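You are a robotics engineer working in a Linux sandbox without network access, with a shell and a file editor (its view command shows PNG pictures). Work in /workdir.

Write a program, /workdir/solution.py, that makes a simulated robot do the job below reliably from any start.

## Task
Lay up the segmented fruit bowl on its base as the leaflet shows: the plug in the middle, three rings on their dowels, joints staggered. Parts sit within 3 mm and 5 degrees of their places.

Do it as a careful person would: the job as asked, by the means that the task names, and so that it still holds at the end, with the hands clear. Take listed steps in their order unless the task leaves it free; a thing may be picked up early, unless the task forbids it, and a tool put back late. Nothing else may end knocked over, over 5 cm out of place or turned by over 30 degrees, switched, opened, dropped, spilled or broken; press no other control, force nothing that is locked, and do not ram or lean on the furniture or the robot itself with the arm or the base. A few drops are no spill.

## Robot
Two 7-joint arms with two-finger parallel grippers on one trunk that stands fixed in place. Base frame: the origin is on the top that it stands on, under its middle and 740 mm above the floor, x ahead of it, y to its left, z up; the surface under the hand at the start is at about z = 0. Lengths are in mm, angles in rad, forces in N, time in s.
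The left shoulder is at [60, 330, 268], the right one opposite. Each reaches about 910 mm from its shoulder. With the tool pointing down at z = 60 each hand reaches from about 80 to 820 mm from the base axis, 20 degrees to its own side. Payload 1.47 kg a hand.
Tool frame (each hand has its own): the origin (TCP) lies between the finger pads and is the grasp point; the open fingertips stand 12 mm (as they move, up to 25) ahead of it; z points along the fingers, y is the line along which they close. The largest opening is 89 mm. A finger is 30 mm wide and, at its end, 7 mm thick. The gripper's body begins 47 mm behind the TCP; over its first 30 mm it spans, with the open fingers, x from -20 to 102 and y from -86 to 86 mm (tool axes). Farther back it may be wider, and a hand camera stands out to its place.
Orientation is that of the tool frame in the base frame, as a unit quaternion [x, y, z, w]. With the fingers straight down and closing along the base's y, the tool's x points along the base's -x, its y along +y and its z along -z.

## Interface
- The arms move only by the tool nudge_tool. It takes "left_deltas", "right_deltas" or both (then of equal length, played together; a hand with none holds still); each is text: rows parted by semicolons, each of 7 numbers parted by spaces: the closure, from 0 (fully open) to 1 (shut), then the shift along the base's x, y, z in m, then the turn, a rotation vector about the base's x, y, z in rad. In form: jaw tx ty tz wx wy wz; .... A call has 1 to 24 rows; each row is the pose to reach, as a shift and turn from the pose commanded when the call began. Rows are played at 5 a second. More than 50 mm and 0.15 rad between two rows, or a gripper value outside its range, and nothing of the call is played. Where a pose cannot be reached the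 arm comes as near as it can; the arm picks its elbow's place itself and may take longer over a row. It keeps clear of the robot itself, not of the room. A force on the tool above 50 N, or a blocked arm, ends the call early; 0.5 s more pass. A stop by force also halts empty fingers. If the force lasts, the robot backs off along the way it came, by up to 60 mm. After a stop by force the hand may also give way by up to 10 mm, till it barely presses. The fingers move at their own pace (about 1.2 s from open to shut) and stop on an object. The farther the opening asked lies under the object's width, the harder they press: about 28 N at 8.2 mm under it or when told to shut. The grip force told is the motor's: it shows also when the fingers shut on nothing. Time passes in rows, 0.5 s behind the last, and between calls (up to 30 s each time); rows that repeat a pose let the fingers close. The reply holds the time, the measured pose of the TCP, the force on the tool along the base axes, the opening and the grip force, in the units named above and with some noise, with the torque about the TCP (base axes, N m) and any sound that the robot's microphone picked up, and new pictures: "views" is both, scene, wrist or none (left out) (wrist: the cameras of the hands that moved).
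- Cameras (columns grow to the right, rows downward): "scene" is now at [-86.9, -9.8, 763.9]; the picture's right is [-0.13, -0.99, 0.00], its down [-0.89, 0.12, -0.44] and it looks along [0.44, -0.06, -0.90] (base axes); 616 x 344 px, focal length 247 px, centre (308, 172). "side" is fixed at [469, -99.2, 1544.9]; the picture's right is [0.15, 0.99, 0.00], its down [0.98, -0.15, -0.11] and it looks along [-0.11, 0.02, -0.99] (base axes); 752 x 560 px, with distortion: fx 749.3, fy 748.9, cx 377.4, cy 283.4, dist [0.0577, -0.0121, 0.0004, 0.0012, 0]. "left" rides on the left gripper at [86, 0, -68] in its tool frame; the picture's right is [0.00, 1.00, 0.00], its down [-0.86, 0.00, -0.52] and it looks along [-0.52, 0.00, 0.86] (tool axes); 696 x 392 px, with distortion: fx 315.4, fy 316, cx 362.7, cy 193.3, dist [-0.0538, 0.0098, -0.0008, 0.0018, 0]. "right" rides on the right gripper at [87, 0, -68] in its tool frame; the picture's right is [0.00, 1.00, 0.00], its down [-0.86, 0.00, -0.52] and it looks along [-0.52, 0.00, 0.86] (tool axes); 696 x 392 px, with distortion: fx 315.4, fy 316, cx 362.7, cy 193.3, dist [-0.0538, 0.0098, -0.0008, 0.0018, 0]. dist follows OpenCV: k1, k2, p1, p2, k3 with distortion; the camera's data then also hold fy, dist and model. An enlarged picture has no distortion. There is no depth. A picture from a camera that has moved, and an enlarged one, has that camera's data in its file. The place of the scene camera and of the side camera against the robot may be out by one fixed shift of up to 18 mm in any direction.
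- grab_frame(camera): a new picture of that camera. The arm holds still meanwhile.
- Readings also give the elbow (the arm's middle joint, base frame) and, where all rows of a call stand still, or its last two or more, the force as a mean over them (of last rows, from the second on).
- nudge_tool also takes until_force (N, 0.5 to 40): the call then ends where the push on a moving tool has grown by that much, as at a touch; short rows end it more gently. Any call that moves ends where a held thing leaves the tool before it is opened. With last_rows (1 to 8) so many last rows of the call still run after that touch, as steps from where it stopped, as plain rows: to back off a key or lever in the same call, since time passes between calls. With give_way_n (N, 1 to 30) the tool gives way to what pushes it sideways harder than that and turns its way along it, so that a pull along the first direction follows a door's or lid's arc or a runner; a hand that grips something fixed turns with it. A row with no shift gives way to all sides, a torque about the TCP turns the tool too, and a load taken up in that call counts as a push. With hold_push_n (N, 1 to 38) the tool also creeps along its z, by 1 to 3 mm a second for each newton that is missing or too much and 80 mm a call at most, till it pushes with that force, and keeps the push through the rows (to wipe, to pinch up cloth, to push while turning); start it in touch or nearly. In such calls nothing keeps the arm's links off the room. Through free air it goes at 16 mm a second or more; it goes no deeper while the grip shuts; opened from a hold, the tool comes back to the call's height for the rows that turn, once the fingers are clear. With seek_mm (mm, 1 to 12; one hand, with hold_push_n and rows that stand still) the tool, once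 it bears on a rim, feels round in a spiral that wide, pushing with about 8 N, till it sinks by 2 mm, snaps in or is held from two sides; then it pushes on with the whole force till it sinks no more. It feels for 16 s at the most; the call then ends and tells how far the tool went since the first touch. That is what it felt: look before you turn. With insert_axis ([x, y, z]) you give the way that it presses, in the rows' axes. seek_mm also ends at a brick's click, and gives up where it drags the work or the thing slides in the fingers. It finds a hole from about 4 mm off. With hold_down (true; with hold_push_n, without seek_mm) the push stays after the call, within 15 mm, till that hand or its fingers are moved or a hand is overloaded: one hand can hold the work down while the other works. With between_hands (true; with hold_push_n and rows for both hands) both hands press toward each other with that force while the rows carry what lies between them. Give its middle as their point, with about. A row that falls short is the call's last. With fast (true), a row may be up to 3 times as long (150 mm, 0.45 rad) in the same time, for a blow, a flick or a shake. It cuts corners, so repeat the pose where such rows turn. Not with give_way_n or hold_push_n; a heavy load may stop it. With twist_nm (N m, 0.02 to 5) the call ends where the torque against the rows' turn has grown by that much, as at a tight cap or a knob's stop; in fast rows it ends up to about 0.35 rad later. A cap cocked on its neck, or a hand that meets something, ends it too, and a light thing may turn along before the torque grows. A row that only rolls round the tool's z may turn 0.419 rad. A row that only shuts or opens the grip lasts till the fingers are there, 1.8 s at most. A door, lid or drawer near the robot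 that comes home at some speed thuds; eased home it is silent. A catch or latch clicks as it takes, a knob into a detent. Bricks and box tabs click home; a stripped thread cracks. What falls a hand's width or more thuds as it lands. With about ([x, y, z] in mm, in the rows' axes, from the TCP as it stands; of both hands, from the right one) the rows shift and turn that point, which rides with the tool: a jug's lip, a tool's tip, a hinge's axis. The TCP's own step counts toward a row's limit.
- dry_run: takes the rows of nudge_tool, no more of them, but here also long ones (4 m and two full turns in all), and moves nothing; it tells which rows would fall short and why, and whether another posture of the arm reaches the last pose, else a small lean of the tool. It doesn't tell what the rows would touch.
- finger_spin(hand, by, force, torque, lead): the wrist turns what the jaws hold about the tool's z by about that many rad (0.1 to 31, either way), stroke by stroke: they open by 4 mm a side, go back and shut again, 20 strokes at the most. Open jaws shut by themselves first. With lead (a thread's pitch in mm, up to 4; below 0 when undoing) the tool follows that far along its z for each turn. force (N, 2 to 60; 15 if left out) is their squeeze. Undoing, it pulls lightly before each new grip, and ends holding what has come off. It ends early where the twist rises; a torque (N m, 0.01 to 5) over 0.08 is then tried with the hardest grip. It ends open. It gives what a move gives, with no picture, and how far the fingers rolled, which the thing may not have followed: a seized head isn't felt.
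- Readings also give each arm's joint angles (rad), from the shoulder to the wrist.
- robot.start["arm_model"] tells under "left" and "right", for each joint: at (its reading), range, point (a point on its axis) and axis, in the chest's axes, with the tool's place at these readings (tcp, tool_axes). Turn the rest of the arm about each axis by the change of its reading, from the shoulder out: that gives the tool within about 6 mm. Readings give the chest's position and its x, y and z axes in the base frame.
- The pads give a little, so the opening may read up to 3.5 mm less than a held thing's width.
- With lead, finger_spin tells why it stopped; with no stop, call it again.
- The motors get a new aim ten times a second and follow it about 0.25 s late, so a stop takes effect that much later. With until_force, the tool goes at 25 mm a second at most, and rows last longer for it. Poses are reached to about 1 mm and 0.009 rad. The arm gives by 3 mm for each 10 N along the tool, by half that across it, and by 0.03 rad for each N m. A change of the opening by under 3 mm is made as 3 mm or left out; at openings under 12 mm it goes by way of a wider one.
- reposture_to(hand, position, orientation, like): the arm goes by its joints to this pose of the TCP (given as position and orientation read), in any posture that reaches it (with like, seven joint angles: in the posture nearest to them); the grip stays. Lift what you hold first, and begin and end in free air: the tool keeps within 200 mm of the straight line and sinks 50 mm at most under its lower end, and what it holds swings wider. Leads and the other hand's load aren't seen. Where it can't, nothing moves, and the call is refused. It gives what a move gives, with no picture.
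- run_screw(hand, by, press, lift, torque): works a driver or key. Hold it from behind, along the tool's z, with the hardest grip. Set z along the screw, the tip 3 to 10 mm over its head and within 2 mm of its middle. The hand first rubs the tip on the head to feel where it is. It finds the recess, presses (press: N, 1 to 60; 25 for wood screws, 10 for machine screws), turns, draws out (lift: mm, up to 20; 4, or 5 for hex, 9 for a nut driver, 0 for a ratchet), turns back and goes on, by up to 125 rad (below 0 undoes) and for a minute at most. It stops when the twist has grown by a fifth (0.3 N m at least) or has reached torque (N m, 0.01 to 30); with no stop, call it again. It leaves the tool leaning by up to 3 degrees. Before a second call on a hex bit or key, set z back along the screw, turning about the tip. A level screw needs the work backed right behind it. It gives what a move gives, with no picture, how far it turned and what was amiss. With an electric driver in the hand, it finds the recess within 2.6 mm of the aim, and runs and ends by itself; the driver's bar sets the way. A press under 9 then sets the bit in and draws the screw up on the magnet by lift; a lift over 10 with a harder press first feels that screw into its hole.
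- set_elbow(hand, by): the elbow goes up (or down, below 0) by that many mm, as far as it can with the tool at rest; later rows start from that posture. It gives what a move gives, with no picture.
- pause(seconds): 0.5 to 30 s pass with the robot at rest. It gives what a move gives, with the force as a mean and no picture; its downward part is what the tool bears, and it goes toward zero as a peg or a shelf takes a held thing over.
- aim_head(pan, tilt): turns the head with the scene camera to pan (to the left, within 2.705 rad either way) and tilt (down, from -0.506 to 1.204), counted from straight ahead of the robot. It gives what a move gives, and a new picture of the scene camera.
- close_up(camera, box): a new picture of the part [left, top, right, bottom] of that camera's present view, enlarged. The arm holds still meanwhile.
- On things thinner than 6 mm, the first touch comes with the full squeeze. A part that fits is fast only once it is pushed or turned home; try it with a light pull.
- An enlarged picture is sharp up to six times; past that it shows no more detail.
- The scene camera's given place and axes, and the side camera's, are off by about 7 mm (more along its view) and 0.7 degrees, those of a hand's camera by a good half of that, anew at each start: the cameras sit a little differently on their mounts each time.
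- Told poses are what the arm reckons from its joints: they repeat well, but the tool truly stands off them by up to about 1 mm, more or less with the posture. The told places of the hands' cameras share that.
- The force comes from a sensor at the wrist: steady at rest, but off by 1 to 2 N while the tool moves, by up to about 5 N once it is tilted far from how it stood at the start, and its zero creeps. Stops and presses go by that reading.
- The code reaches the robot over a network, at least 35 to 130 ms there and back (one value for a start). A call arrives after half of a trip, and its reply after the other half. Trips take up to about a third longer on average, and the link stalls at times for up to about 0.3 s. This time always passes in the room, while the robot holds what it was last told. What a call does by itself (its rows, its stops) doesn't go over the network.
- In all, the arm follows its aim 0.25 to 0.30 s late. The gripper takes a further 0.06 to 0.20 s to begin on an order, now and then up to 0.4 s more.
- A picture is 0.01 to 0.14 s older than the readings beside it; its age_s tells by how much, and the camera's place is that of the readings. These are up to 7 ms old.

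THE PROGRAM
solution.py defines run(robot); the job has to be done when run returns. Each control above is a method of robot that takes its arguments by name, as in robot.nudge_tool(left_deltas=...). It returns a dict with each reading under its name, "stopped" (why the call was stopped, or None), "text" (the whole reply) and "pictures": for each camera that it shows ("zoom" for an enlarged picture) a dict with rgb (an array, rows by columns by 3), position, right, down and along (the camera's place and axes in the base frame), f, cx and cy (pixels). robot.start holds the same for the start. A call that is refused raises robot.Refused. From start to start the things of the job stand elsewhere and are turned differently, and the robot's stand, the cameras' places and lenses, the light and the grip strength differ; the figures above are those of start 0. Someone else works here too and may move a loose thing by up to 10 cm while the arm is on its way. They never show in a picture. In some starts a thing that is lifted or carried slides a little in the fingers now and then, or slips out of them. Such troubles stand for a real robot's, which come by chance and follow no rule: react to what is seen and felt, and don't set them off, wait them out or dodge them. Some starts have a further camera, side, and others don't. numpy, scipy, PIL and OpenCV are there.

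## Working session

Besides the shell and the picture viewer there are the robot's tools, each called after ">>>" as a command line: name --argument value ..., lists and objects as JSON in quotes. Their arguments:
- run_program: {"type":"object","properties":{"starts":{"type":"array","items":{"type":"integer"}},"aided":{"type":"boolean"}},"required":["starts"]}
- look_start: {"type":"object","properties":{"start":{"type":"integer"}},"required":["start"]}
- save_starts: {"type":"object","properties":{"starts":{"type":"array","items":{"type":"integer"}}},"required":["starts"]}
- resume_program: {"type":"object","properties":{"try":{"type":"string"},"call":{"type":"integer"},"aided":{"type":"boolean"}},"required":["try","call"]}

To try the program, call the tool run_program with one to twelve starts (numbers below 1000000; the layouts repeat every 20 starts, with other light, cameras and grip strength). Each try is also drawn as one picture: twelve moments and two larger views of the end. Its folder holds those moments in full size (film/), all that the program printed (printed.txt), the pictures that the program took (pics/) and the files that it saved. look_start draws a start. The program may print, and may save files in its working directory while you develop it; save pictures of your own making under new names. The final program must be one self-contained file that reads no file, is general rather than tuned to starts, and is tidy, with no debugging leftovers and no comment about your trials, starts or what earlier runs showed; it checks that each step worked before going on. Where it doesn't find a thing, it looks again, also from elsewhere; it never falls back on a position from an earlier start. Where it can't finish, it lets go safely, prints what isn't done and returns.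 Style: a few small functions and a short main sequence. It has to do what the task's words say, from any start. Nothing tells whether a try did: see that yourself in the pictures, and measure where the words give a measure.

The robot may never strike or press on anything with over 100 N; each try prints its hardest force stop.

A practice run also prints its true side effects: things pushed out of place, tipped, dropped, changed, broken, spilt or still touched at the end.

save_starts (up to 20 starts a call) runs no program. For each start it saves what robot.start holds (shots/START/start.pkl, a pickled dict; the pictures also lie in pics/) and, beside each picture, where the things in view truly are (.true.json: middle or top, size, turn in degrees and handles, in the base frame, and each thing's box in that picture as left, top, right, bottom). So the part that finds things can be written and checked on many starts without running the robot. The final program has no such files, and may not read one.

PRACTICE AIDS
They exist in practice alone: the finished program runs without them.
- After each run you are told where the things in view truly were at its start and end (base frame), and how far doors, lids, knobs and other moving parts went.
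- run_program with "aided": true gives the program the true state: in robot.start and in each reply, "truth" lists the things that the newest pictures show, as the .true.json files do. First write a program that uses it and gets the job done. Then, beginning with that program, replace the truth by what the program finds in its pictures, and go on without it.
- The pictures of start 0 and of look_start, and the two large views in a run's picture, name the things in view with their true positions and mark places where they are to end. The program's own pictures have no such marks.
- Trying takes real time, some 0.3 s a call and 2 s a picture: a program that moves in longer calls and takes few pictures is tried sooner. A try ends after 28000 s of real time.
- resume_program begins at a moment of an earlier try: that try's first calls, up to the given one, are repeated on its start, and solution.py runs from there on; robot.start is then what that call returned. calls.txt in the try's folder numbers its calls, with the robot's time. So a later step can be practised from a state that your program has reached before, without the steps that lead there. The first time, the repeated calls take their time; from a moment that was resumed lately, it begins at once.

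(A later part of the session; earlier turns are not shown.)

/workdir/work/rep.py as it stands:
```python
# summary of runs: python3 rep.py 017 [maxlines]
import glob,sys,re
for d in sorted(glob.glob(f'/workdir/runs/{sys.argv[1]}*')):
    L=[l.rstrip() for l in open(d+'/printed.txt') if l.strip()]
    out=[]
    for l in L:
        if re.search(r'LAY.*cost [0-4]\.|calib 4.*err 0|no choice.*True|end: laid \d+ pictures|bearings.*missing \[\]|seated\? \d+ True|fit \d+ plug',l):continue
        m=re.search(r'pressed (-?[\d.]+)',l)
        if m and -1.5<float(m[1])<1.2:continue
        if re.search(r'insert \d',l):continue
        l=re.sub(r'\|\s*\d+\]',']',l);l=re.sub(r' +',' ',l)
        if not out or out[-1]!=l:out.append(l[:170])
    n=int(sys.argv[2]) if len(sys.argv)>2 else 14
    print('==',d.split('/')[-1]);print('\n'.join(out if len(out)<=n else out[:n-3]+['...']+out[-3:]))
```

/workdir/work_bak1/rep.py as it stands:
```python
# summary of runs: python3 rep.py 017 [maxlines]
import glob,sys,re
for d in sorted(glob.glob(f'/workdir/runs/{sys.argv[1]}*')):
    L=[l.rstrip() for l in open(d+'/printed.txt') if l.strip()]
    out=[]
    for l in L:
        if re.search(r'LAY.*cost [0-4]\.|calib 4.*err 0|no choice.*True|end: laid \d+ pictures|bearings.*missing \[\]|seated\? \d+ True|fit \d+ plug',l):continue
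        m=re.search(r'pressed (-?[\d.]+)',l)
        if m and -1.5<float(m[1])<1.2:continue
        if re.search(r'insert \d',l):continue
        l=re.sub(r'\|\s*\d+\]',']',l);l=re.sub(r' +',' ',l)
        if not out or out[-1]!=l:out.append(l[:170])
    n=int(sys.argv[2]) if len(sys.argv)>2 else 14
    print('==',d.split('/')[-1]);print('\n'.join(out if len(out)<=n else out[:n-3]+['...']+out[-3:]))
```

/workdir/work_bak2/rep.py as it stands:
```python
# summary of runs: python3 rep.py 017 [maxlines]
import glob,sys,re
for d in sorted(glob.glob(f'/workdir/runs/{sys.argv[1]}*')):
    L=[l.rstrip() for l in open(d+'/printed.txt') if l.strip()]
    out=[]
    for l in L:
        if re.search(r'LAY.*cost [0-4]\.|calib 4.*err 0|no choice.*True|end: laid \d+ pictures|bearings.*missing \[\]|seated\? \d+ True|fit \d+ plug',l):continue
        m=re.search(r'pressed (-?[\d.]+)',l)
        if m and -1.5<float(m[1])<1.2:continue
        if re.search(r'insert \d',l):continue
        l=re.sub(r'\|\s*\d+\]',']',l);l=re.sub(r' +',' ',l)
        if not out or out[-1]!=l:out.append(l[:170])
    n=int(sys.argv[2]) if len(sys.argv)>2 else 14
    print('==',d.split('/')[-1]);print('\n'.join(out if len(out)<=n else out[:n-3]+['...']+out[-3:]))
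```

>>> run_program --starts '[44,45,46,47,48,49,50,51,53,55,56,57]'

```text
start 44: the program ran to its end; ended at 668 s after 437 calls; force stops 0; side effects: none; picture: runs/031_start44/film.png
truly, at the start (base frame, mm): yew plug middle [193.0, 127.0, 13.0], turned -116.0 degrees; small birch segment middle [69.0, 194.0, 16.0], turned 121.0 degrees; small birch segment middle [332.0, 359.0, 16.0], turned -13.0 degrees; small birch segment middle [201.0, -328.0, 16.0], turned 21.0 degrees; small birch segment middle [420.0, -10.0, 16.0], turned 14.0 degrees; medium walnut segment middle [181.0, 450.0, 16.0], turned 70.0 degrees; medium walnut segment middle [421.0, 195.0, 16.0], turned 12.0 degrees; medium walnut segment middle [86.0, -149.0, 16.0], turned 115.0 degrees; medium walnut segment middle [525.0, -319.0, 16.0], turned -91.0 degrees; large birch segment middle [310.0, 197.0, 10.0], turned -15.0 degrees; large birch segment middle [480.0, 403.0, 10.0], turned 135.0 degrees; large birch segment middle [243.0, -97.0, 10.0], turned -177.0 degrees; large birch segment middle [316.0, -345.0, 10.0], turned -7.0 degrees; bowl leaflet middle [577.0, 47.0, 133.0], turned -91.0 degrees
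truly, at the end (base frame, mm): yew plug middle [300.0, 57.0, 55.0], turned 43.0 degrees; small birch segment middle [300.0, 113.0, 68.0], turned 90.0 degrees; small birch segment middle [244.0, 57.0, 68.0], turned -180.0 degrees; small birch segment middle [300.0, 1.0, 68.0], turned -90.0 degrees; small birch segment middle [356.0, 57.0, 68.0], turned 0.0 degrees; medium walnut segment middle [350.0, 9.0, 88.0], turned -45.0 degrees; medium walnut segment middle [251.0, 105.0, 88.0], turned 135.0 degrees; medium walnut segment middle [252.0, 8.0, 88.0], turned -134.0 degrees; medium walnut segment middle [349.0, 106.0, 88.0], turned 46.0 degrees; large birch segment middle [381.0, 57.0, 102.0], turned 0.0 degrees; large birch segment middle [219.0, 56.0, 102.0], turned 180.0 degrees; large birch segment middle [300.0, 137.0, 102.0], turned 90.0 degrees; large birch segment middle [301.0, -23.0, 102.0], turned -90.0 degrees
                                                                                                                                                                                                                                                                                                                                                                                                                                                                                                                                                                                                                                                                                                                                                                                                                                                                                                                                                                                                                                                                                                                                                                                                                                                                                                                                                                                                                                                                                                                  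                                                                                                                                                                                                                                                                                                                                                                                                                                                                                                                                                                                                                                                                                                                                                                                                                                                                                                                                                                                                                        
[ 668| 833] end: laid 13 picks 16 gap 3 room right 239.4

start 45: the program ran to its end; ended at 782 s after 551 calls; force stops 0; side effects: none; picture: runs/031_start45/film.png
truly, at the start (base frame, mm): yew plug middle [175.0, 150.0, 13.0], turned 171.0 degrees; small birch segment middle [279.0, 242.0, 16.0], turned 161.0 degrees; small birch segment middle [351.0, 449.0, 16.0], turned 26.0 degrees; small birch segment middle [93.0, -189.0, 16.0], turned 54.0 degrees; small birch segment middle [386.0, -86.0, 16.0], turned -2.0 degrees; medium walnut segment middle [214.0, 441.0, 16.0], turned 140.0 degrees; medium walnut segment middle [440.0, 251.0, 16.0], turned -176.0 degrees; medium walnut segment middle [307.0, -28.0, 16.0], turned 8.0 degrees; medium walnut segment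 middle [596.0, -234.0, 16.0], turned 166.0 degrees; large birch segment middle [362.0, 287.0, 10.0], turned -1.0 degrees; large birch segment middle [482.0, 447.0, 10.0], turned 169.0 degrees; large birch segment middle [162.0, 33.0, 10.0], turned -139.0 degrees; large birch segment middle [350.0, -309.0, 10.0], turned -18.0 degrees; bowl leaflet middle [619.0, 136.0, 133.0], turned -90.0 degrees
truly, at the end (base frame, mm): yew plug middle [350.0, 107.0, 55.0], turned -29.0 degrees; small birch segment middle [350.0, 163.0, 68.0], turned 90.0 degrees; small birch segment middle [294.0, 107.0, 68.0], turned 180.0 degrees; small birch segment middle [406.0, 107.0, 68.0], turned 0.0 degrees; small birch segment middle [350.0, 51.0, 68.0], turned -90.0 degrees; medium walnut segment middle [301.0, 58.0, 88.0], turned -135.0 degrees; medium walnut segment middle [399.0, 58.0, 88.0], turned -45.0 degrees; medium walnut segment middle [400.0, 156.0, 88.0], turned 45.0 degrees; medium walnut segment middle [301.0, 156.0, 88.0], turned 134.0 degrees; large birch segment middle [350.0, 27.0, 102.0], turned -90.0 degrees; large birch segment middle [269.0, 107.0, 102.0], turned -180.0 degrees; large birch segment middle [431.0, 107.0, 102.0], turned -1.0 degrees; large birch segment middle [351.0, 188.0, 102.0], turned 90.0 degrees; rack leaflet middle [322.0, 841.0, 133.0], turned 180.0 degrees
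                                                                                                                                                                                                                                                                                                                                                                                                                                                                                                                                                                                                                                                                                                                                                                                                                                                                                                                                                                                                                                                                                                                                                                                                                                                                                                                                                                                                                                                                                                                                                                                                                                                                                                                                                                                                                                                                                                                                                                                                                                                                                                                                                                                                                                                                                                                                                                                                                                                                                                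                                          
[ 782| 907] end: laid 13 picks 20 gap 7 room right 495.6

start 46: the program ran to its end; ended at 635 s after 417 calls; force stops 0; side effects: none; picture: runs/031_start46/film.png
truly, at the start (base frame, mm): yew plug middle [249.0, 47.0, 13.0], turned -70.0 degrees; small birch segment middle [199.0, 431.0, 16.0], turned -76.0 degrees; small birch segment middle [344.0, 469.0, 16.0], turned 75.0 degrees; small birch segment middle [239.0, -223.0, 16.0], turned 39.0 degrees; small birch segment middle [472.0, -26.0, 16.0], turned 10.0 degrees; medium walnut segment middle [281.0, 574.0, 16.0], turned -90.0 degrees; medium walnut segment middle [209.0, 161.0, 16.0], turned -84.0 degrees; medium walnut segment middle [371.0, -47.0, 16.0], turned -10.0 degrees; medium walnut segment middle [555.0, -326.0, 16.0], turned 159.0 degrees; large birch segment middle [366.0, 302.0, 10.0], turned 9.0 degrees; large birch segment middle [449.0, 459.0, 10.0], turned 1.0 degrees; large birch segment middle [235.0, -17.0, 10.0], turned -88.0 degrees; large birch segment middle [421.0, -298.0, 10.0], turned 162.0 degrees; bowl leaflet middle [630.0, 83.0, 133.0], turned -91.0 degrees
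truly, at the end (base frame, mm): yew plug middle [350.0, 107.0, 55.0], turned 90.0 degrees; small birch segment middle [350.0, 163.0, 68.0], turned 90.0 degrees; small birch segment middle [294.0, 107.0, 68.0], turned 180.0 degrees; small birch segment middle [350.0, 51.0, 68.0], turned -90.0 degrees; small birch segment middle [406.0, 107.0, 68.0], turned 0.0 degrees; medium walnut segment middle [301.0, 156.0, 88.0], turned 135.0 degrees; medium walnut segment middle [398.0, 58.0, 88.0], turned -45.0 degrees; medium walnut segment middle [399.0, 156.0, 88.0], turned 45.0 degrees; medium walnut segment middle [301.0, 59.0, 88.0], turned -135.0 degrees; large birch segment middle [430.0, 107.0, 102.0], turned 0.0 degrees; large birch segment middle [350.0, 27.0, 102.0], turned -91.0 degrees; large birch segment middle [269.0, 108.0, 102.0], turned -180.0 degrees; large birch segment middle [350.0, 188.0, 102.0], turned 90.0 degrees; rack leaflet middle [322.0, 841.0, 133.0], turned 180.0 degrees
                                                                                                                                                                                                                                                                                                                                                                                                                                                                                                                                                                                                                                                                                                                                                                                                                                                                                                                                                                                                                                                                                                                                                                                                                                                                                                                                                                                                                                          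                                                                                                                                                                                                                                                                                                                                                                                                                                                                                                                                                                                                                                                                                                                                                                                                                                                                                                                                                                                                                                                                                                
[ 635| 788] end: laid 13 picks 13 gap 9 room right 393.3

start 47: the program ran to its end; ended at 694 s after 472 calls; force stops 0; side effects: none; picture: runs/031_start47/film.png
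truly, at the start (base frame, mm): yew plug middle [253.0, 121.0, 13.0], turned -99.0 degrees; small birch segment middle [152.0, 165.0, 16.0], turned -132.0 degrees; small birch segment middle [239.0, 592.0, 16.0], turned -111.0 degrees; small birch segment middle [274.0, -253.0, 16.0], turned -33.0 degrees; small birch segment middle [455.0, 119.0, 16.0], turned 5.0 degrees; medium walnut segment middle [257.0, 395.0, 16.0], turned -31.0 degrees; medium walnut segment middle [443.0, 276.0, 16.0], turned 0.0 degrees; medium walnut segment middle [420.0, -104.0, 16.0], turned 5.0 degrees; medium walnut segment middle [581.0, -223.0, 16.0], turned -168.0 degrees; large birch segment middle [370.0, 323.0, 10.0], turned -3.0 degrees; large birch segment middle [528.0, 465.0, 10.0], turned -125.0 degrees; large birch segment middle [237.0, -82.0, 10.0], turned -140.0 degrees; large birch segment middle [400.0, -327.0, 10.0], turned -159.0 degrees; bowl leaflet middle [617.0, 124.0, 133.0], turned -89.0 degrees
truly, at the end (base frame, mm): yew plug middle [350.0, 107.0, 55.0], turned 60.0 degrees; small birch segment middle [406.0, 107.0, 68.0], turned 0.0 degrees; small birch segment middle [350.0, 51.0, 68.0], turned -90.0 degrees; small birch segment middle [350.0, 163.0, 68.0], turned 90.0 degrees; small birch segment middle [294.0, 107.0, 68.0], turned 180.0 degrees; medium walnut segment middle [398.0, 58.0, 88.0], turned -45.0 degrees; medium walnut segment middle [301.0, 156.0, 88.0], turned 135.0 degrees; medium walnut segment middle [398.0, 156.0, 88.0], turned 44.0 degrees; medium walnut segment middle [301.0, 58.0, 88.0], turned -135.0 degrees; large birch segment middle [430.0, 107.0, 102.0], turned 0.0 degrees; large birch segment middle [350.0, 26.0,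 102.0], turned -91.0 degrees; large birch segment middle [270.0, 107.0, 102.0], turned -180.0 degrees; large birch segment middle [350.0, 188.0, 102.0], turned 90.0 degrees; rack leaflet middle [322.0, 841.0, 133.0], turned 180.0 degrees
                                                                                                                                                                                                                                                                                                                                                                                                                                                                                                                                                                                                                                                                                                                                                                                                                                                                                                                                                                                                                                                                                                                                                                                                                                                                                                                                                                                                                                                                                                                                                                                                                                                                                                                                                                                                                                                                                                                                                                                                                                                                                                                                                                                                                                                 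                                                                                                                                                                                                                                                                                         
[ 694| 839] end: laid 13 picks 16 gap 9 room right 600.6

start 48: the program ran to its end; ended at 693 s after 451 calls; force stops 0; side effects: none; picture: runs/031_start48/film.png
truly, at the start (base frame, mm): yew plug middle [364.0, 203.0, 13.0], turned -142.0 degrees; small birch segment middle [218.0, 408.0, 16.0], turned -107.0 degrees; small birch segment middle [152.0, 228.0, 16.0], turned -103.0 degrees; small birch segment middle [134.0, -201.0, 16.0], turned 82.0 degrees; small birch segment middle [152.0, -20.0, 16.0], turned -71.0 degrees; medium walnut segment middle [271.0, 574.0, 16.0], turned -6.0 degrees; medium walnut segment middle [482.0, 333.0, 16.0], turned -10.0 degrees; medium walnut segment middle [555.0, -260.0, 16.0], turned 40.0 degrees; medium walnut segment middle [446.0, -258.0, 16.0], turned 0.0 degrees; large birch segment middle [367.0, 322.0, 10.0], turned -6.0 degrees; large birch segment middle [480.0, 581.0, 10.0], turned 37.0 degrees; large birch segment middle [428.0, -65.0, 10.0], turned -108.0 degrees; large birch segment middle [370.0, -272.0, 10.0], turned 4.0 degrees; bowl leaflet middle [633.0, 90.0, 133.0], turned -90.0 degrees
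truly, at the end (base frame, mm): yew plug middle [350.0, 107.0, 55.0], turned -136.0 degrees; small birch segment middle [406.0, 107.0, 68.0], turned 0.0 degrees; small birch segment middle [350.0, 51.0, 68.0], turned -90.0 degrees; small birch segment middle [350.0, 163.0, 68.0], turned 90.0 degrees; small birch segment middle [294.0, 107.0, 68.0], turned 180.0 degrees; medium walnut segment middle [398.0, 58.0, 88.0], turned -46.0 degrees; medium walnut segment middle [301.0, 155.0, 88.0], turned 134.0 degrees; medium walnut segment middle [301.0, 58.0, 88.0], turned -135.0 degrees; medium walnut segment middle [399.0, 155.0, 88.0], turned 45.0 degrees; large birch segment middle [269.0, 107.0, 102.0], turned 180.0 degrees; large birch segment middle [350.0, 187.0, 102.0], turned 90.0 degrees; large birch segment middle [431.0, 106.0, 102.0], turned 0.0 degrees; large birch segment middle [349.0, 26.0, 102.0], turned -90.0 degrees; rack leaflet middle [322.0, 841.0, 133.0], turned 180.0 degrees
                                                                                                                                                                                                                                                                                                                                                                                                                                                                                                                                                                                                                                                                                                                                                                                                                                                                                                                                                                                                                                                                                                                                                                                                                                                                                                                                                                                                                                         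                                                                                                                                                                                                                                                                                                                                                                                                                                                                                                                                                                                                                                                                                                                                                                                                                                                                                                                                                                                                                                                                                                 
[ 693| 845] end: laid 13 picks 16 gap 6 room right 408.1

start 49: the program ran to its end; ended at 756 s after 492 calls; force stops 0; side effects: none; picture: runs/031_start49/film.png
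truly, at the start (base frame, mm): yew plug middle [168.0, 97.0, 13.0], turned -1.0 degrees; small birch segment middle [463.0, 73.0, 16.0], turned -10.0 degrees; small birch segment middle [296.0, 414.0, 16.0], turned 18.0 degrees; small birch segment middle [215.0, -307.0, 16.0], turned 86.0 degrees; small birch segment middle [476.0, -189.0, 16.0], turned 11.0 degrees; medium walnut segment middle [280.0, 228.0, 16.0], turned -179.0 degrees; medium walnut segment middle [60.0, 192.0, 16.0], turned -173.0 degrees; medium walnut segment middle [322.0, -118.0, 16.0], turned 100.0 degrees; medium walnut segment middle [426.0, -347.0, 16.0], turned -100.0 degrees; large birch segment middle [362.0, 212.0, 10.0], turned 0.0 degrees; large birch segment middle [457.0, 252.0, 10.0], turned -7.0 degrees; large birch segment middle [134.0, -154.0, 10.0], turned 139.0 degrees; large birch segment middle [351.0, -486.0, 10.0], turned -168.0 degrees; bowl leaflet middle [629.0, 7.0, 133.0], turned -90.0 degrees
truly, at the end (base frame, mm): yew plug middle [350.0, 7.0, 55.0], turned 119.0 degrees; small birch segment middle [350.0, 63.0, 68.0], turned 90.0 degrees; small birch segment middle [294.0, 7.0, 68.0], turned 180.0 degrees; small birch segment middle [350.0, -49.0, 68.0], turned -90.0 degrees; small birch segment middle [406.0, 7.0, 68.0], turned 0.0 degrees; medium walnut segment middle [301.0, 55.0, 88.0], turned 134.0 degrees; medium walnut segment middle [398.0, -42.0, 88.0], turned -45.0 degrees; medium walnut segment middle [301.0, -41.0, 88.0], turned -135.0 degrees; medium walnut segment middle [399.0, 55.0, 88.0], turned 45.0 degrees; large birch segment middle [349.0, -73.0, 102.0], turned -90.0 degrees; large birch segment middle [269.0, 7.0, 102.0], turned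 180.0 degrees; large birch segment middle [431.0, 6.0, 102.0], turned -1.0 degrees; large birch segment middle [351.0, 87.0, 102.0], turned 90.0 degrees; rack leaflet middle [322.0, 741.0, 133.0], turned 180.0 degrees
                                                                                                                                                                                                                                                                                                                                                                                                                                                                                                                                                                                                                                                                                                                                                                                                                                                                                                                                                                                                                                                                                                                                                                                                                                                                                                                                                                                                                                                                                                                                                                                                                                                                                                                                                                                                                                                                                                                                                                                                                                                                                                                                                                                                                                                                     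                                                                                                                                                                                                                                                                     
[ 756| 878] end: laid 13 picks 19 gap 6 room right 272.6

start 50: the program ran to its end; ended at 638 s after 426 calls; force stops 0; side effects: none; picture: runs/031_start50/film.png
truly, at the start (base frame, mm): yew plug middle [147.0, 95.0, 13.0], turned 168.0 degrees; small birch segment middle [231.0, 197.0, 16.0], turned -152.0 degrees; small birch segment middle [337.0, 491.0, 16.0], turned 1.0 degrees; small birch segment middle [191.0, 22.0, 16.0], turned -85.0 degrees; small birch segment middle [510.0, -175.0, 16.0], turned 105.0 degrees; medium walnut segment middle [261.0, 408.0, 16.0], turned -177.0 degrees; medium walnut segment middle [445.0, 315.0, 16.0], turned 2.0 degrees; medium walnut segment middle [387.0, -44.0, 16.0], turned -166.0 degrees; medium walnut segment middle [547.0, -295.0, 16.0], turned -120.0 degrees; large birch segment middle [353.0, 316.0, 10.0], turned -8.0 degrees; large birch segment middle [549.0, 469.0, 10.0], turned -109.0 degrees; large birch segment middle [228.0, -148.0, 10.0], turned 98.0 degrees; large birch segment middle [314.0, -293.0, 10.0], turned 143.0 degrees; bowl leaflet middle [602.0, 170.0, 133.0], turned -87.0 degrees
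truly, at the end (base frame, mm): yew plug middle [350.0, 107.0, 55.0], turned -70.0 degrees; small birch segment middle [406.0, 107.0, 68.0], turned 0.0 degrees; small birch segment middle [294.0, 107.0, 68.0], turned 180.0 degrees; small birch segment middle [350.0, 51.0, 68.0], turned -90.0 degrees; small birch segment middle [350.0, 163.0, 68.0], turned 90.0 degrees; medium walnut segment middle [399.0, 58.0, 88.0], turned -45.0 degrees; medium walnut segment middle [302.0, 156.0, 88.0], turned 135.0 degrees; medium walnut segment middle [400.0, 156.0, 88.0], turned 45.0 degrees; medium walnut segment middle [302.0, 59.0, 88.0], turned -135.0 degrees; large birch segment middle [270.0, 107.0, 102.0], turned 180.0 degrees; large birch segment middle [351.0, 188.0, 102.0], turned 90.0 degrees; large birch segment middle [350.0, 27.0, 102.0], turned -90.0 degrees; large birch segment middle [432.0, 107.0, 102.0], turned 0.0 degrees; bowl leaflet middle [602.0, 170.0, 133.0], turned -87.0 degrees; rack leaflet middle [322.0, 841.0, 133.0], turned 180.0 degrees
                                                                                                                                                                                                                                                                                                                                                                                                                                                                                                                                                                                                                                                                                                                                                                                                                                                                                                                                                                                                                                                                                                                                                                                                                                                                                                                                                                         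                                                                                                                                                                                                                                                                                                                                                                                                                                                                                                                                                                                                                                                                                                                                                                                                                                                                                                                                                                                                                                                                                                                                                                
[ 638| 765] end: laid 13 picks 15 gap 13 room right 420.5

start 51: the program ran to its end; ended at 1753 s after 945 calls; force stops 0; side effects: none; picture: runs/031_start51/film.png
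truly, at the start (base frame, mm): yew plug middle [445.0, 220.0, 13.0], turned 135.0 degrees; small birch segment middle [201.0, 217.0, 16.0], turned -39.0 degrees; small birch segment middle [469.0, 507.0, 16.0], turned -27.0 degrees; small birch segment middle [273.0, -347.0, 16.0], turned -168.0 degrees; small birch segment middle [448.0, -147.0, 16.0], turned 18.0 degrees; medium walnut segment middle [175.0, 587.0, 16.0], turned -49.0 degrees; medium walnut segment middle [355.0, 295.0, 16.0], turned 8.0 degrees; medium walnut segment middle [327.0, 14.0, 16.0], turned -88.0 degrees; medium walnut segment middle [128.0, -183.0, 16.0], turned 21.0 degrees; large birch segment middle [195.0, 400.0, 10.0], turned 179.0 degrees; large birch segment middle [454.0, 338.0, 10.0], turned 175.0 degrees; large birch segment middle [154.0, 59.0, 10.0], turned -55.0 degrees; large birch segment middle [332.0, -123.0, 10.0], turned 11.0 degrees; bowl leaflet middle [621.0, 154.0, 133.0], turned -89.0 degrees
truly, at the end (base frame, mm): yew plug middle [350.0, 107.0, 55.0], turned 138.0 degrees; small birch segment middle [350.0, 163.0, 68.0], turned 90.0 degrees; small birch segment middle [294.0, 106.0, 68.0], turned -180.0 degrees; small birch segment middle [350.0, 51.0, 68.0], turned -89.0 degrees; small birch segment middle [406.0, 107.0, 68.0], turned 0.0 degrees; medium walnut segment middle [302.0, 57.0, 88.0], turned -135.0 degrees; medium walnut segment middle [301.0, 156.0, 88.0], turned 135.0 degrees; medium walnut segment middle [303.0, -109.0, 32.0], turned 133.0 degrees; medium walnut segment middle [399.0, 156.0, 88.0], turned 45.0 degrees; large birch segment middle [195.0, 400.0, 10.0], turned 179.0 degrees; large birch segment middle [454.0, 338.0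, 10.0], turned 175.0 degrees; large birch segment middle [154.0, 59.0, 10.0], turned -55.0 degrees; large birch segment middle [332.0, -123.0, 10.0], turned 11.0 degrees; rack leaflet middle [322.0, 841.0, 133.0], turned 180.0 degrees
                                                                                                                                                                                                                                                                                                                                                                                                                                                                                                                                                                                                                                                                                                                                                                                                                                                                                                                                                                                                                                                                                                                                                                                                                                                                                                                                                                                                                                                                                                                                                                                                                                                                                                                                                                                                                                                                                                                                                                                                                                                                                                                                                                                                                                                    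                                                                                                                                                                                                                                                                                      
[1753|1893] end: laid 8 picks 10 gap 13 room left 1116.2

start 53: the program ran to its end; ended at 622 s after 429 calls; force stops 0; side effects: none; picture: runs/031_start53/film.png
truly, at the start (base frame, mm): yew plug middle [459.0, 83.0, 13.0], turned 53.0 degrees; small birch segment middle [234.0, 287.0, 16.0], turned -37.0 degrees; small birch segment middle [324.0, 514.0, 16.0], turned 171.0 degrees; small birch segment middle [261.0, -335.0, 16.0], turned 160.0 degrees; small birch segment middle [550.0, -244.0, 16.0], turned 165.0 degrees; medium walnut segment middle [189.0, 421.0, 16.0], turned 103.0 degrees; medium walnut segment middle [417.0, 259.0, 16.0], turned -22.0 degrees; medium walnut segment middle [107.0, 54.0, 16.0], turned -172.0 degrees; medium walnut segment middle [379.0, -62.0, 16.0], turned 54.0 degrees; large birch segment middle [168.0, 542.0, 10.0], turned -114.0 degrees; large birch segment middle [491.0, 454.0, 10.0], turned 134.0 degrees; large birch segment middle [222.0, -184.0, 10.0], turned -94.0 degrees; large birch segment middle [418.0, -240.0, 10.0], turned 30.0 degrees; bowl leaflet middle [619.0, 80.0, 133.0], turned -87.0 degrees
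truly, at the end (base frame, mm): yew plug middle [350.0, 107.0, 55.0], turned 92.0 degrees; small birch segment middle [350.0, 51.0, 68.0], turned -90.0 degrees; small birch segment middle [294.0, 107.0, 68.0], turned -180.0 degrees; small birch segment middle [350.0, 163.0, 68.0], turned 91.0 degrees; small birch segment middle [406.0, 107.0, 68.0], turned 0.0 degrees; medium walnut segment middle [400.0, 58.0, 88.0], turned -44.0 degrees; medium walnut segment middle [301.0, 155.0, 88.0], turned 135.0 degrees; medium walnut segment middle [302.0, 58.0, 88.0], turned -134.0 degrees; medium walnut segment middle [399.0, 156.0, 88.0], turned 45.0 degrees; large birch segment middle [350.0, 188.0, 102.0], turned 90.0 degrees; large birch segment middle [269.0, 106.0, 102.0], turned 180.0 degrees; large birch segment middle [351.0, 26.0, 102.0], turned -90.0 degrees; large birch segment middle [431.0, 107.0, 102.0], turned 0.0 degrees; rack leaflet middle [322.0, 841.0, 133.0], turned 180.0 degrees
                                                                                                                                                                                                                                                                                                                                                                                                                                                                                                                                                                                                                                                                                                                                                                                                                                                                                                                                                                                                                                                                                                                                                                                                                                                                                                                                                                                                                                          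                                                                                                                                                                                                                                                                                                                                                                                                                                                                                                                                                                                                                                                                                                                                                                                                                                                                                                                                                                                                                                                                                                
[ 622| 756] end: laid 13 picks 14 gap 8 room right 398.1

start 55: the program ran to its end; ended at 640 s after 434 calls; force stops 0; side effects: none; picture: runs/031_start55/film.png
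truly, at the start (base frame, mm): yew plug middle [263.0, 370.0, 13.0], turned 4.0 degrees; small birch segment middle [258.0, 32.0, 16.0], turned -179.0 degrees; small birch segment middle [326.0, 522.0, 16.0], turned 165.0 degrees; small birch segment middle [202.0, -253.0, 16.0], turned -78.0 degrees; small birch segment middle [412.0, -102.0, 16.0], turned 176.0 degrees; medium walnut segment middle [188.0, 518.0, 16.0], turned -99.0 degrees; medium walnut segment middle [457.0, 249.0, 16.0], turned 8.0 degrees; medium walnut segment middle [143.0, 0.0, 16.0], turned -79.0 degrees; medium walnut segment middle [566.0, -246.0, 16.0], turned -172.0 degrees; large birch segment middle [351.0, 336.0, 10.0], turned 20.0 degrees; large birch segment middle [584.0, 457.0, 10.0], turned 171.0 degrees; large birch segment middle [210.0, -136.0, 10.0], turned -78.0 degrees; large birch segment middle [393.0, -287.0, 10.0], turned 10.0 degrees; bowl leaflet middle [619.0, 85.0, 133.0], turned -90.0 degrees
truly, at the end (base frame, mm): yew plug middle [350.0, 107.0, 55.0], turned 134.0 degrees; small birch segment middle [351.0, 163.0, 68.0], turned 90.0 degrees; small birch segment middle [294.0, 107.0, 68.0], turned 180.0 degrees; small birch segment middle [350.0, 51.0, 68.0], turned -90.0 degrees; small birch segment middle [406.0, 107.0, 68.0], turned 0.0 degrees; medium walnut segment middle [398.0, 58.0, 88.0], turned -45.0 degrees; medium walnut segment middle [302.0, 157.0, 88.0], turned 134.0 degrees; medium walnut segment middle [301.0, 59.0, 88.0], turned -136.0 degrees; medium walnut segment middle [400.0, 156.0, 88.0], turned 44.0 degrees; large birch segment middle [269.0, 108.0, 102.0], turned 179.0 degrees; large birch segment middle [351.0, 188.0, 102.0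], turned 89.0 degrees; large birch segment middle [349.0, 26.0, 102.0], turned -91.0 degrees; large birch segment middle [431.0, 106.0, 102.0], turned -1.0 degrees; rack leaflet middle [322.0, 841.0, 133.0], turned 180.0 degrees
                                                                                                                                                                                                                                                                                                                                                                                                                                                                                                                                                                                                                                                                                                                                                                                                                                                                                                                                                                                                                                                                                                                                                                                                                                                                                                                                                                                                                                                                                                                                                                                                                                                                                                                                                                                                                                                                                                                                                                                                                                                                                                                                                                                                                                                          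                                                                                                                                                                                                                                                                                
[ 640| 793] end: laid 13 picks 16 gap 1 room right 289.9

start 56: the program ran to its end; ended at 715 s after 470 calls; force stops 0; side effects: none; picture: runs/031_start56/film.png
truly, at the start (base frame, mm): yew plug middle [263.0, 241.0, 13.0], turned -164.0 degrees; small birch segment middle [141.0, 211.0, 16.0], turned 107.0 degrees; small birch segment middle [292.0, 467.0, 16.0], turned -1.0 degrees; small birch segment middle [280.0, -287.0, 16.0], turned -160.0 degrees; small birch segment middle [197.0, 41.0, 16.0], turned 47.0 degrees; medium walnut segment middle [172.0, 453.0, 16.0], turned -81.0 degrees; medium walnut segment middle [450.0, 245.0, 16.0], turned 0.0 degrees; medium walnut segment middle [385.0, -96.0, 16.0], turned 23.0 degrees; medium walnut segment middle [620.0, -225.0, 16.0], turned -179.0 degrees; large birch segment middle [360.0, 275.0, 10.0], turned -4.0 degrees; large birch segment middle [486.0, 551.0, 10.0], turned -108.0 degrees; large birch segment middle [291.0, -119.0, 10.0], turned 0.0 degrees; large birch segment middle [147.0, -130.0, 10.0], turned -175.0 degrees; bowl leaflet middle [623.0, 90.0, 133.0], turned -89.0 degrees
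truly, at the end (base frame, mm): yew plug middle [350.0, 107.0, 55.0], turned -45.0 degrees; small birch segment middle [350.0, 51.0, 68.0], turned -90.0 degrees; small birch segment middle [350.0, 163.0, 68.0], turned 90.0 degrees; small birch segment middle [294.0, 107.0, 68.0], turned -180.0 degrees; small birch segment middle [406.0, 107.0, 68.0], turned 0.0 degrees; medium walnut segment middle [399.0, 59.0, 88.0], turned -45.0 degrees; medium walnut segment middle [301.0, 156.0, 88.0], turned 135.0 degrees; medium walnut segment middle [399.0, 156.0, 88.0], turned 45.0 degrees; medium walnut segment middle [301.0, 59.0, 88.0], turned -135.0 degrees; large birch segment middle [350.0, 188.0, 102.0], turned 90.0 degrees; large birch segment middle [269.0, 107.0, 102.0], turned 180.0 degrees; large birch segment middle [350.0, 27.0, 102.0], turned -90.0 degrees; large birch segment middle [431.0, 107.0, 102.0], turned 0.0 degrees; rack leaflet middle [322.0, 841.0, 133.0], turned 180.0 degrees
                                                                                                                                                                                                                                                                                                                                                                                                                                                                                                                                                                                                                                                                                                                                                                                                                                                                                                                                                                                                                                                                                                                                                                                                                                                                                                                                                                                                                                         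                                                                                                                                                                                                                                                                                                                                                                                                                                                                                                                                                                                                                                                                                                                                                                                                                                                                                                                                                                                                                                                                                                 
[ 715| 859] end: laid 13 picks 16 gap 7 room right 660.6

start 57: the program ran to its end; ended at 682 s after 458 calls; force stops 0; side effects: none; picture: runs/031_start57/film.png
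truly, at the start (base frame, mm): yew plug middle [325.0, -326.0, 13.0], turned -46.0 degrees; small birch segment middle [203.0, -86.0, 16.0], turned -15.0 degrees; small birch segment middle [420.0, 292.0, 16.0], turned -30.0 degrees; small birch segment middle [262.0, -456.0, 16.0], turned 12.0 degrees; small birch segment middle [205.0, -341.0, 16.0], turned 83.0 degrees; medium walnut segment middle [220.0, 96.0, 16.0], turned -63.0 degrees; medium walnut segment middle [451.0, -127.0, 16.0], turned 3.0 degrees; medium walnut segment middle [599.0, -529.0, 16.0], turned -18.0 degrees; medium walnut segment middle [490.0, -530.0, 16.0], turned 7.0 degrees; large birch segment middle [335.0, -52.0, 10.0], turned 3.0 degrees; large birch segment middle [599.0, 203.0, 10.0], turned -105.0 degrees; large birch segment middle [91.0, -519.0, 10.0], turned 158.0 degrees; large birch segment middle [357.0, -569.0, 10.0], turned 2.0 degrees; bowl leaflet middle [610.0, -210.0, 133.0], turned -92.0 degrees
truly, at the end (base frame, mm): yew plug middle [350.0, -193.0, 56.0], turned 75.0 degrees; small birch segment middle [350.0, -249.0, 68.0], turned -90.0 degrees; small birch segment middle [294.0, -193.0, 68.0], turned 180.0 degrees; small birch segment middle [406.0, -193.0, 68.0], turned 0.0 degrees; small birch segment middle [350.0, -137.0, 68.0], turned 90.0 degrees; medium walnut segment middle [399.0, -144.0, 88.0], turned 45.0 degrees; medium walnut segment middle [301.0, -144.0, 88.0], turned 135.0 degrees; medium walnut segment middle [399.0, -241.0, 88.0], turned -45.0 degrees; medium walnut segment middle [301.0, -241.0, 88.0], turned -135.0 degrees; large birch segment middle [350.0, -273.0, 102.0], turned -90.0 degrees; large birch segment middle [269.0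, -192.0, 102.0], turned 180.0 degrees; large birch segment middle [349.0, -112.0, 102.0], turned 90.0 degrees; large birch segment middle [430.0, -192.0, 102.0], turned 0.0 degrees; rack leaflet middle [322.0, 541.0, 133.0], turned 180.0 degrees
                                                                                                                                                                                                                                                                                                                                                                                                                                                                                                                                                                                                                                                                                                                                                                                                                                                                                                                                                                                                                                                                                                                                                                                                                                                                                                                                                                                                                                                                                                                                                                                                                                                                                                                                                                                                                                                                                                                                                                                                                                                                                                                                                                                                                                         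                                                                                                                                                                                                                                                                                                  
[ 682| 816] end: laid 13 picks 16 gap 9 room right 63.8
```

```bash
cd /workdir; python3 work/rep.py 031_start51 30; python3 work/rep.py 031_start45 24; grep -c LOST runs/031*/printed.txt | tr '\n' ' ' | sed 's/runs\/031_start//g; s/\/printed.txt//g'
```

```text
== 031_start51
[ 86] FETCH medium [326. 5.] left phi -23 lean 0 w 8 open 22 pull 15 cost 9.9 roll 0 veto 0 5.0s
[ 456] held 67 small [-2. -0.2 -6.4 2.3 -0.2 0. ] 0.90 193
[ 459] held 68 small [-0.6 0.5 -3. 0.1 0.2 -0. ] 0.91 191
[ 620] held 94 small [-2.6 0.3 -3.1 2. 0.1 0. ] 0.94 185
[ 776] LOST [ 201. 209.4 76.6 -129.4 15.4 -0.1] 4.7 after 162.4 s (614.1, array([473.2, 504.6, 72.1]))
a small part slipped out of the right hand
[ 786] note 121 9 missing ['medium'] []
[ 823] note 126 8 missing ['small', 'medium'] []
[ 873] note 132 9 missing ['medium'] []
[1458] held 224 medium [-1. -0.1 -3. 1.4 0.1 -0.3] 0.95 176
[1624] held 251 medium [-0.3 -1.3 -0.2 -2.5 0.2 0.2] 0.90 180
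[1645] note 256 4 missing ['large'] []
[1650] note 257 4 missing ['medium'] []
Not done: no medium part was found within reach. Parts still to be laid: 0 plug, 0 small, 1 medium, 4 large.
[1753] end: laid 8 picks 10 gap 13 room left 1116.2
== 031_start45
[ 137] LOST [407.6 33.6 158. -89.6 0.2 -0.6] 0.0 after 2.7 s (134.6, array([390.2, -85.6, 72.8]))
a small part slipped out of the right hand
[ 143] note 19 12 missing [] [('small', array([415., -23., 18.]), 91)]
[ 149] FETCH small [415. -23.] right phi -10 lean 90 w 20 open 34 pull 0 cost 1.5 roll 90 veto 0 21.0s
[ 174] MEET right [409.6 -96.2 189.2 -67.1 30.7 34. ] grip [ 45.6 50.9 35.1 124. 45. 12. ] 0.5s
[ 213] joints differ left [12. 0. -4. 22. -9. 8. 15.] [17. 0. -9. 22. -9. 8. 15.]
[ 223] note 23 12 missing [] []
[ 324] FETCH small [ 97. -184.] left phi 12 lean 12 w 40 open 54 pull 0 cost 5.8 roll -12 veto 0 4.9s
[ 391] LOST [ 239.7 -190.6 149.7 179. 0.3 -0.1] 4.0 after 1.5 s (389.9, array([ 239.5, -190.7, 72.6]))
a small part slipped out of the left hand
[ 399] note 45 9 missing [] []
[ 462] held 55 medium [ 1.4 0.1 -3.8 1. 0. -0.2] 0.78 184
[ 488] LOST [ 587.7 -231.9 72.4 76.5 -0.2 0. ] 0.9 after 31.6 s (456.5, array([314.1, -26.8, 72.8]))
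a medium part slipped out of the right hand
[ 492] note 60 7 missing [] []
[ 509] between 62 True 0.60 [-0.1 0.2 -0. ]
[ 543] between 68 True 0.60 [ 0.3 0.2 -0. ]
[ 660] held 87 large [-0.8 0.3 -5.3 0.5 -0.1 0.1] 0.95 132
[ 662] held 88 large [ 0. -0. -3.9 0.1 0. 0. ] 0.96 138
[ 686] LOST [ 358.8 -311.7 67.2 -107.8 0. 0.2] 0.0 after 33.5 s (652.0, array([154.3, 25.8, 73.4]))
a large part slipped out of the right hand
...
a large part slipped out of the right hand
[ 741] note 102 1 missing [] []
[ 782] end: laid 13 picks 20 gap 7 room right 495.6
44:0 45:5 46:0 47:1 48:0 49:2 50:1 51:1 53:0 55:0 56:2 57:1 
```

```bash
cd /workdir && ls work && wc -l work/p*.py && cat work/build.sh && ls runs | tail -20
```

```text
a.png
all.sh
all.txt
b.png
bases.pkl
build.sh
c.png
col.py
common.py
e2
e3
e_plug.py
e_rep.py
e_self.py
g.png
h.py
lay.py
lib0.py
m.py
m_left_0.png
m_left_1.png
m_left_2.png
m_right_0.png
m_right_1.png
m_right_2.png
m_scene_0.png
m_scene_1.png
m_scene_2.png
m_side_0.png
m_side_1.png
m_side_2.png
meas.py
meas2.py
mock.py
mont.py
mv.py
mv2.py
o1.txt
o2.txt
old_p3.py
old_p4.py
ov.py
p1_shapes.py
p2_vision.py
p3_motion.py
p4_task.py
p5_debug.py
pv.py
rect.py
rep.py
sub.py
t_cal.py
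t_col.py
t_dry.py
t_home.py
t_leaf0.py
t_moves.py
t_odd.py
t_odd2.py
t_part.py
t_plan.py
t_plug.py
t_plug2.py
t_plug3.py
t_plug4.py
t_sock.py
t_vis.py
t_wall.py
t_why.py
w.png
x.py
x1.py
x2.py
x3.py
x4.py
  293 work/p1_shapes.py
  342 work/p2_vision.py
  352 work/p3_motion.py
  509 work/p4_task.py
  128 work/p5_debug.py
    4 work/pv.py
 1628 total
#!/bin/bash
cd /workdir
cat work/p1_shapes.py work/p2_vision.py work/p3_motion.py work/p4_task.py > solution.py
if [ "$1" != final ]; then cat work/p5_debug.py >> solution.py; fi
if [ "$1" = quiet ]; then echo "VERBOSE = False" >> solution.py; fi
python3 -c "import ast;ast.parse(open('solution.py').read())" && wc -l solution.py
027_start41
027_start43
027_start52
027_start54
028_start54
029_start54
030_start52
030_start72
031_start44
031_start45
031_start46
031_start47
031_start48
031_start49
031_start50
031_start51
031_start53
031_start55
031_start56
031_start57
```

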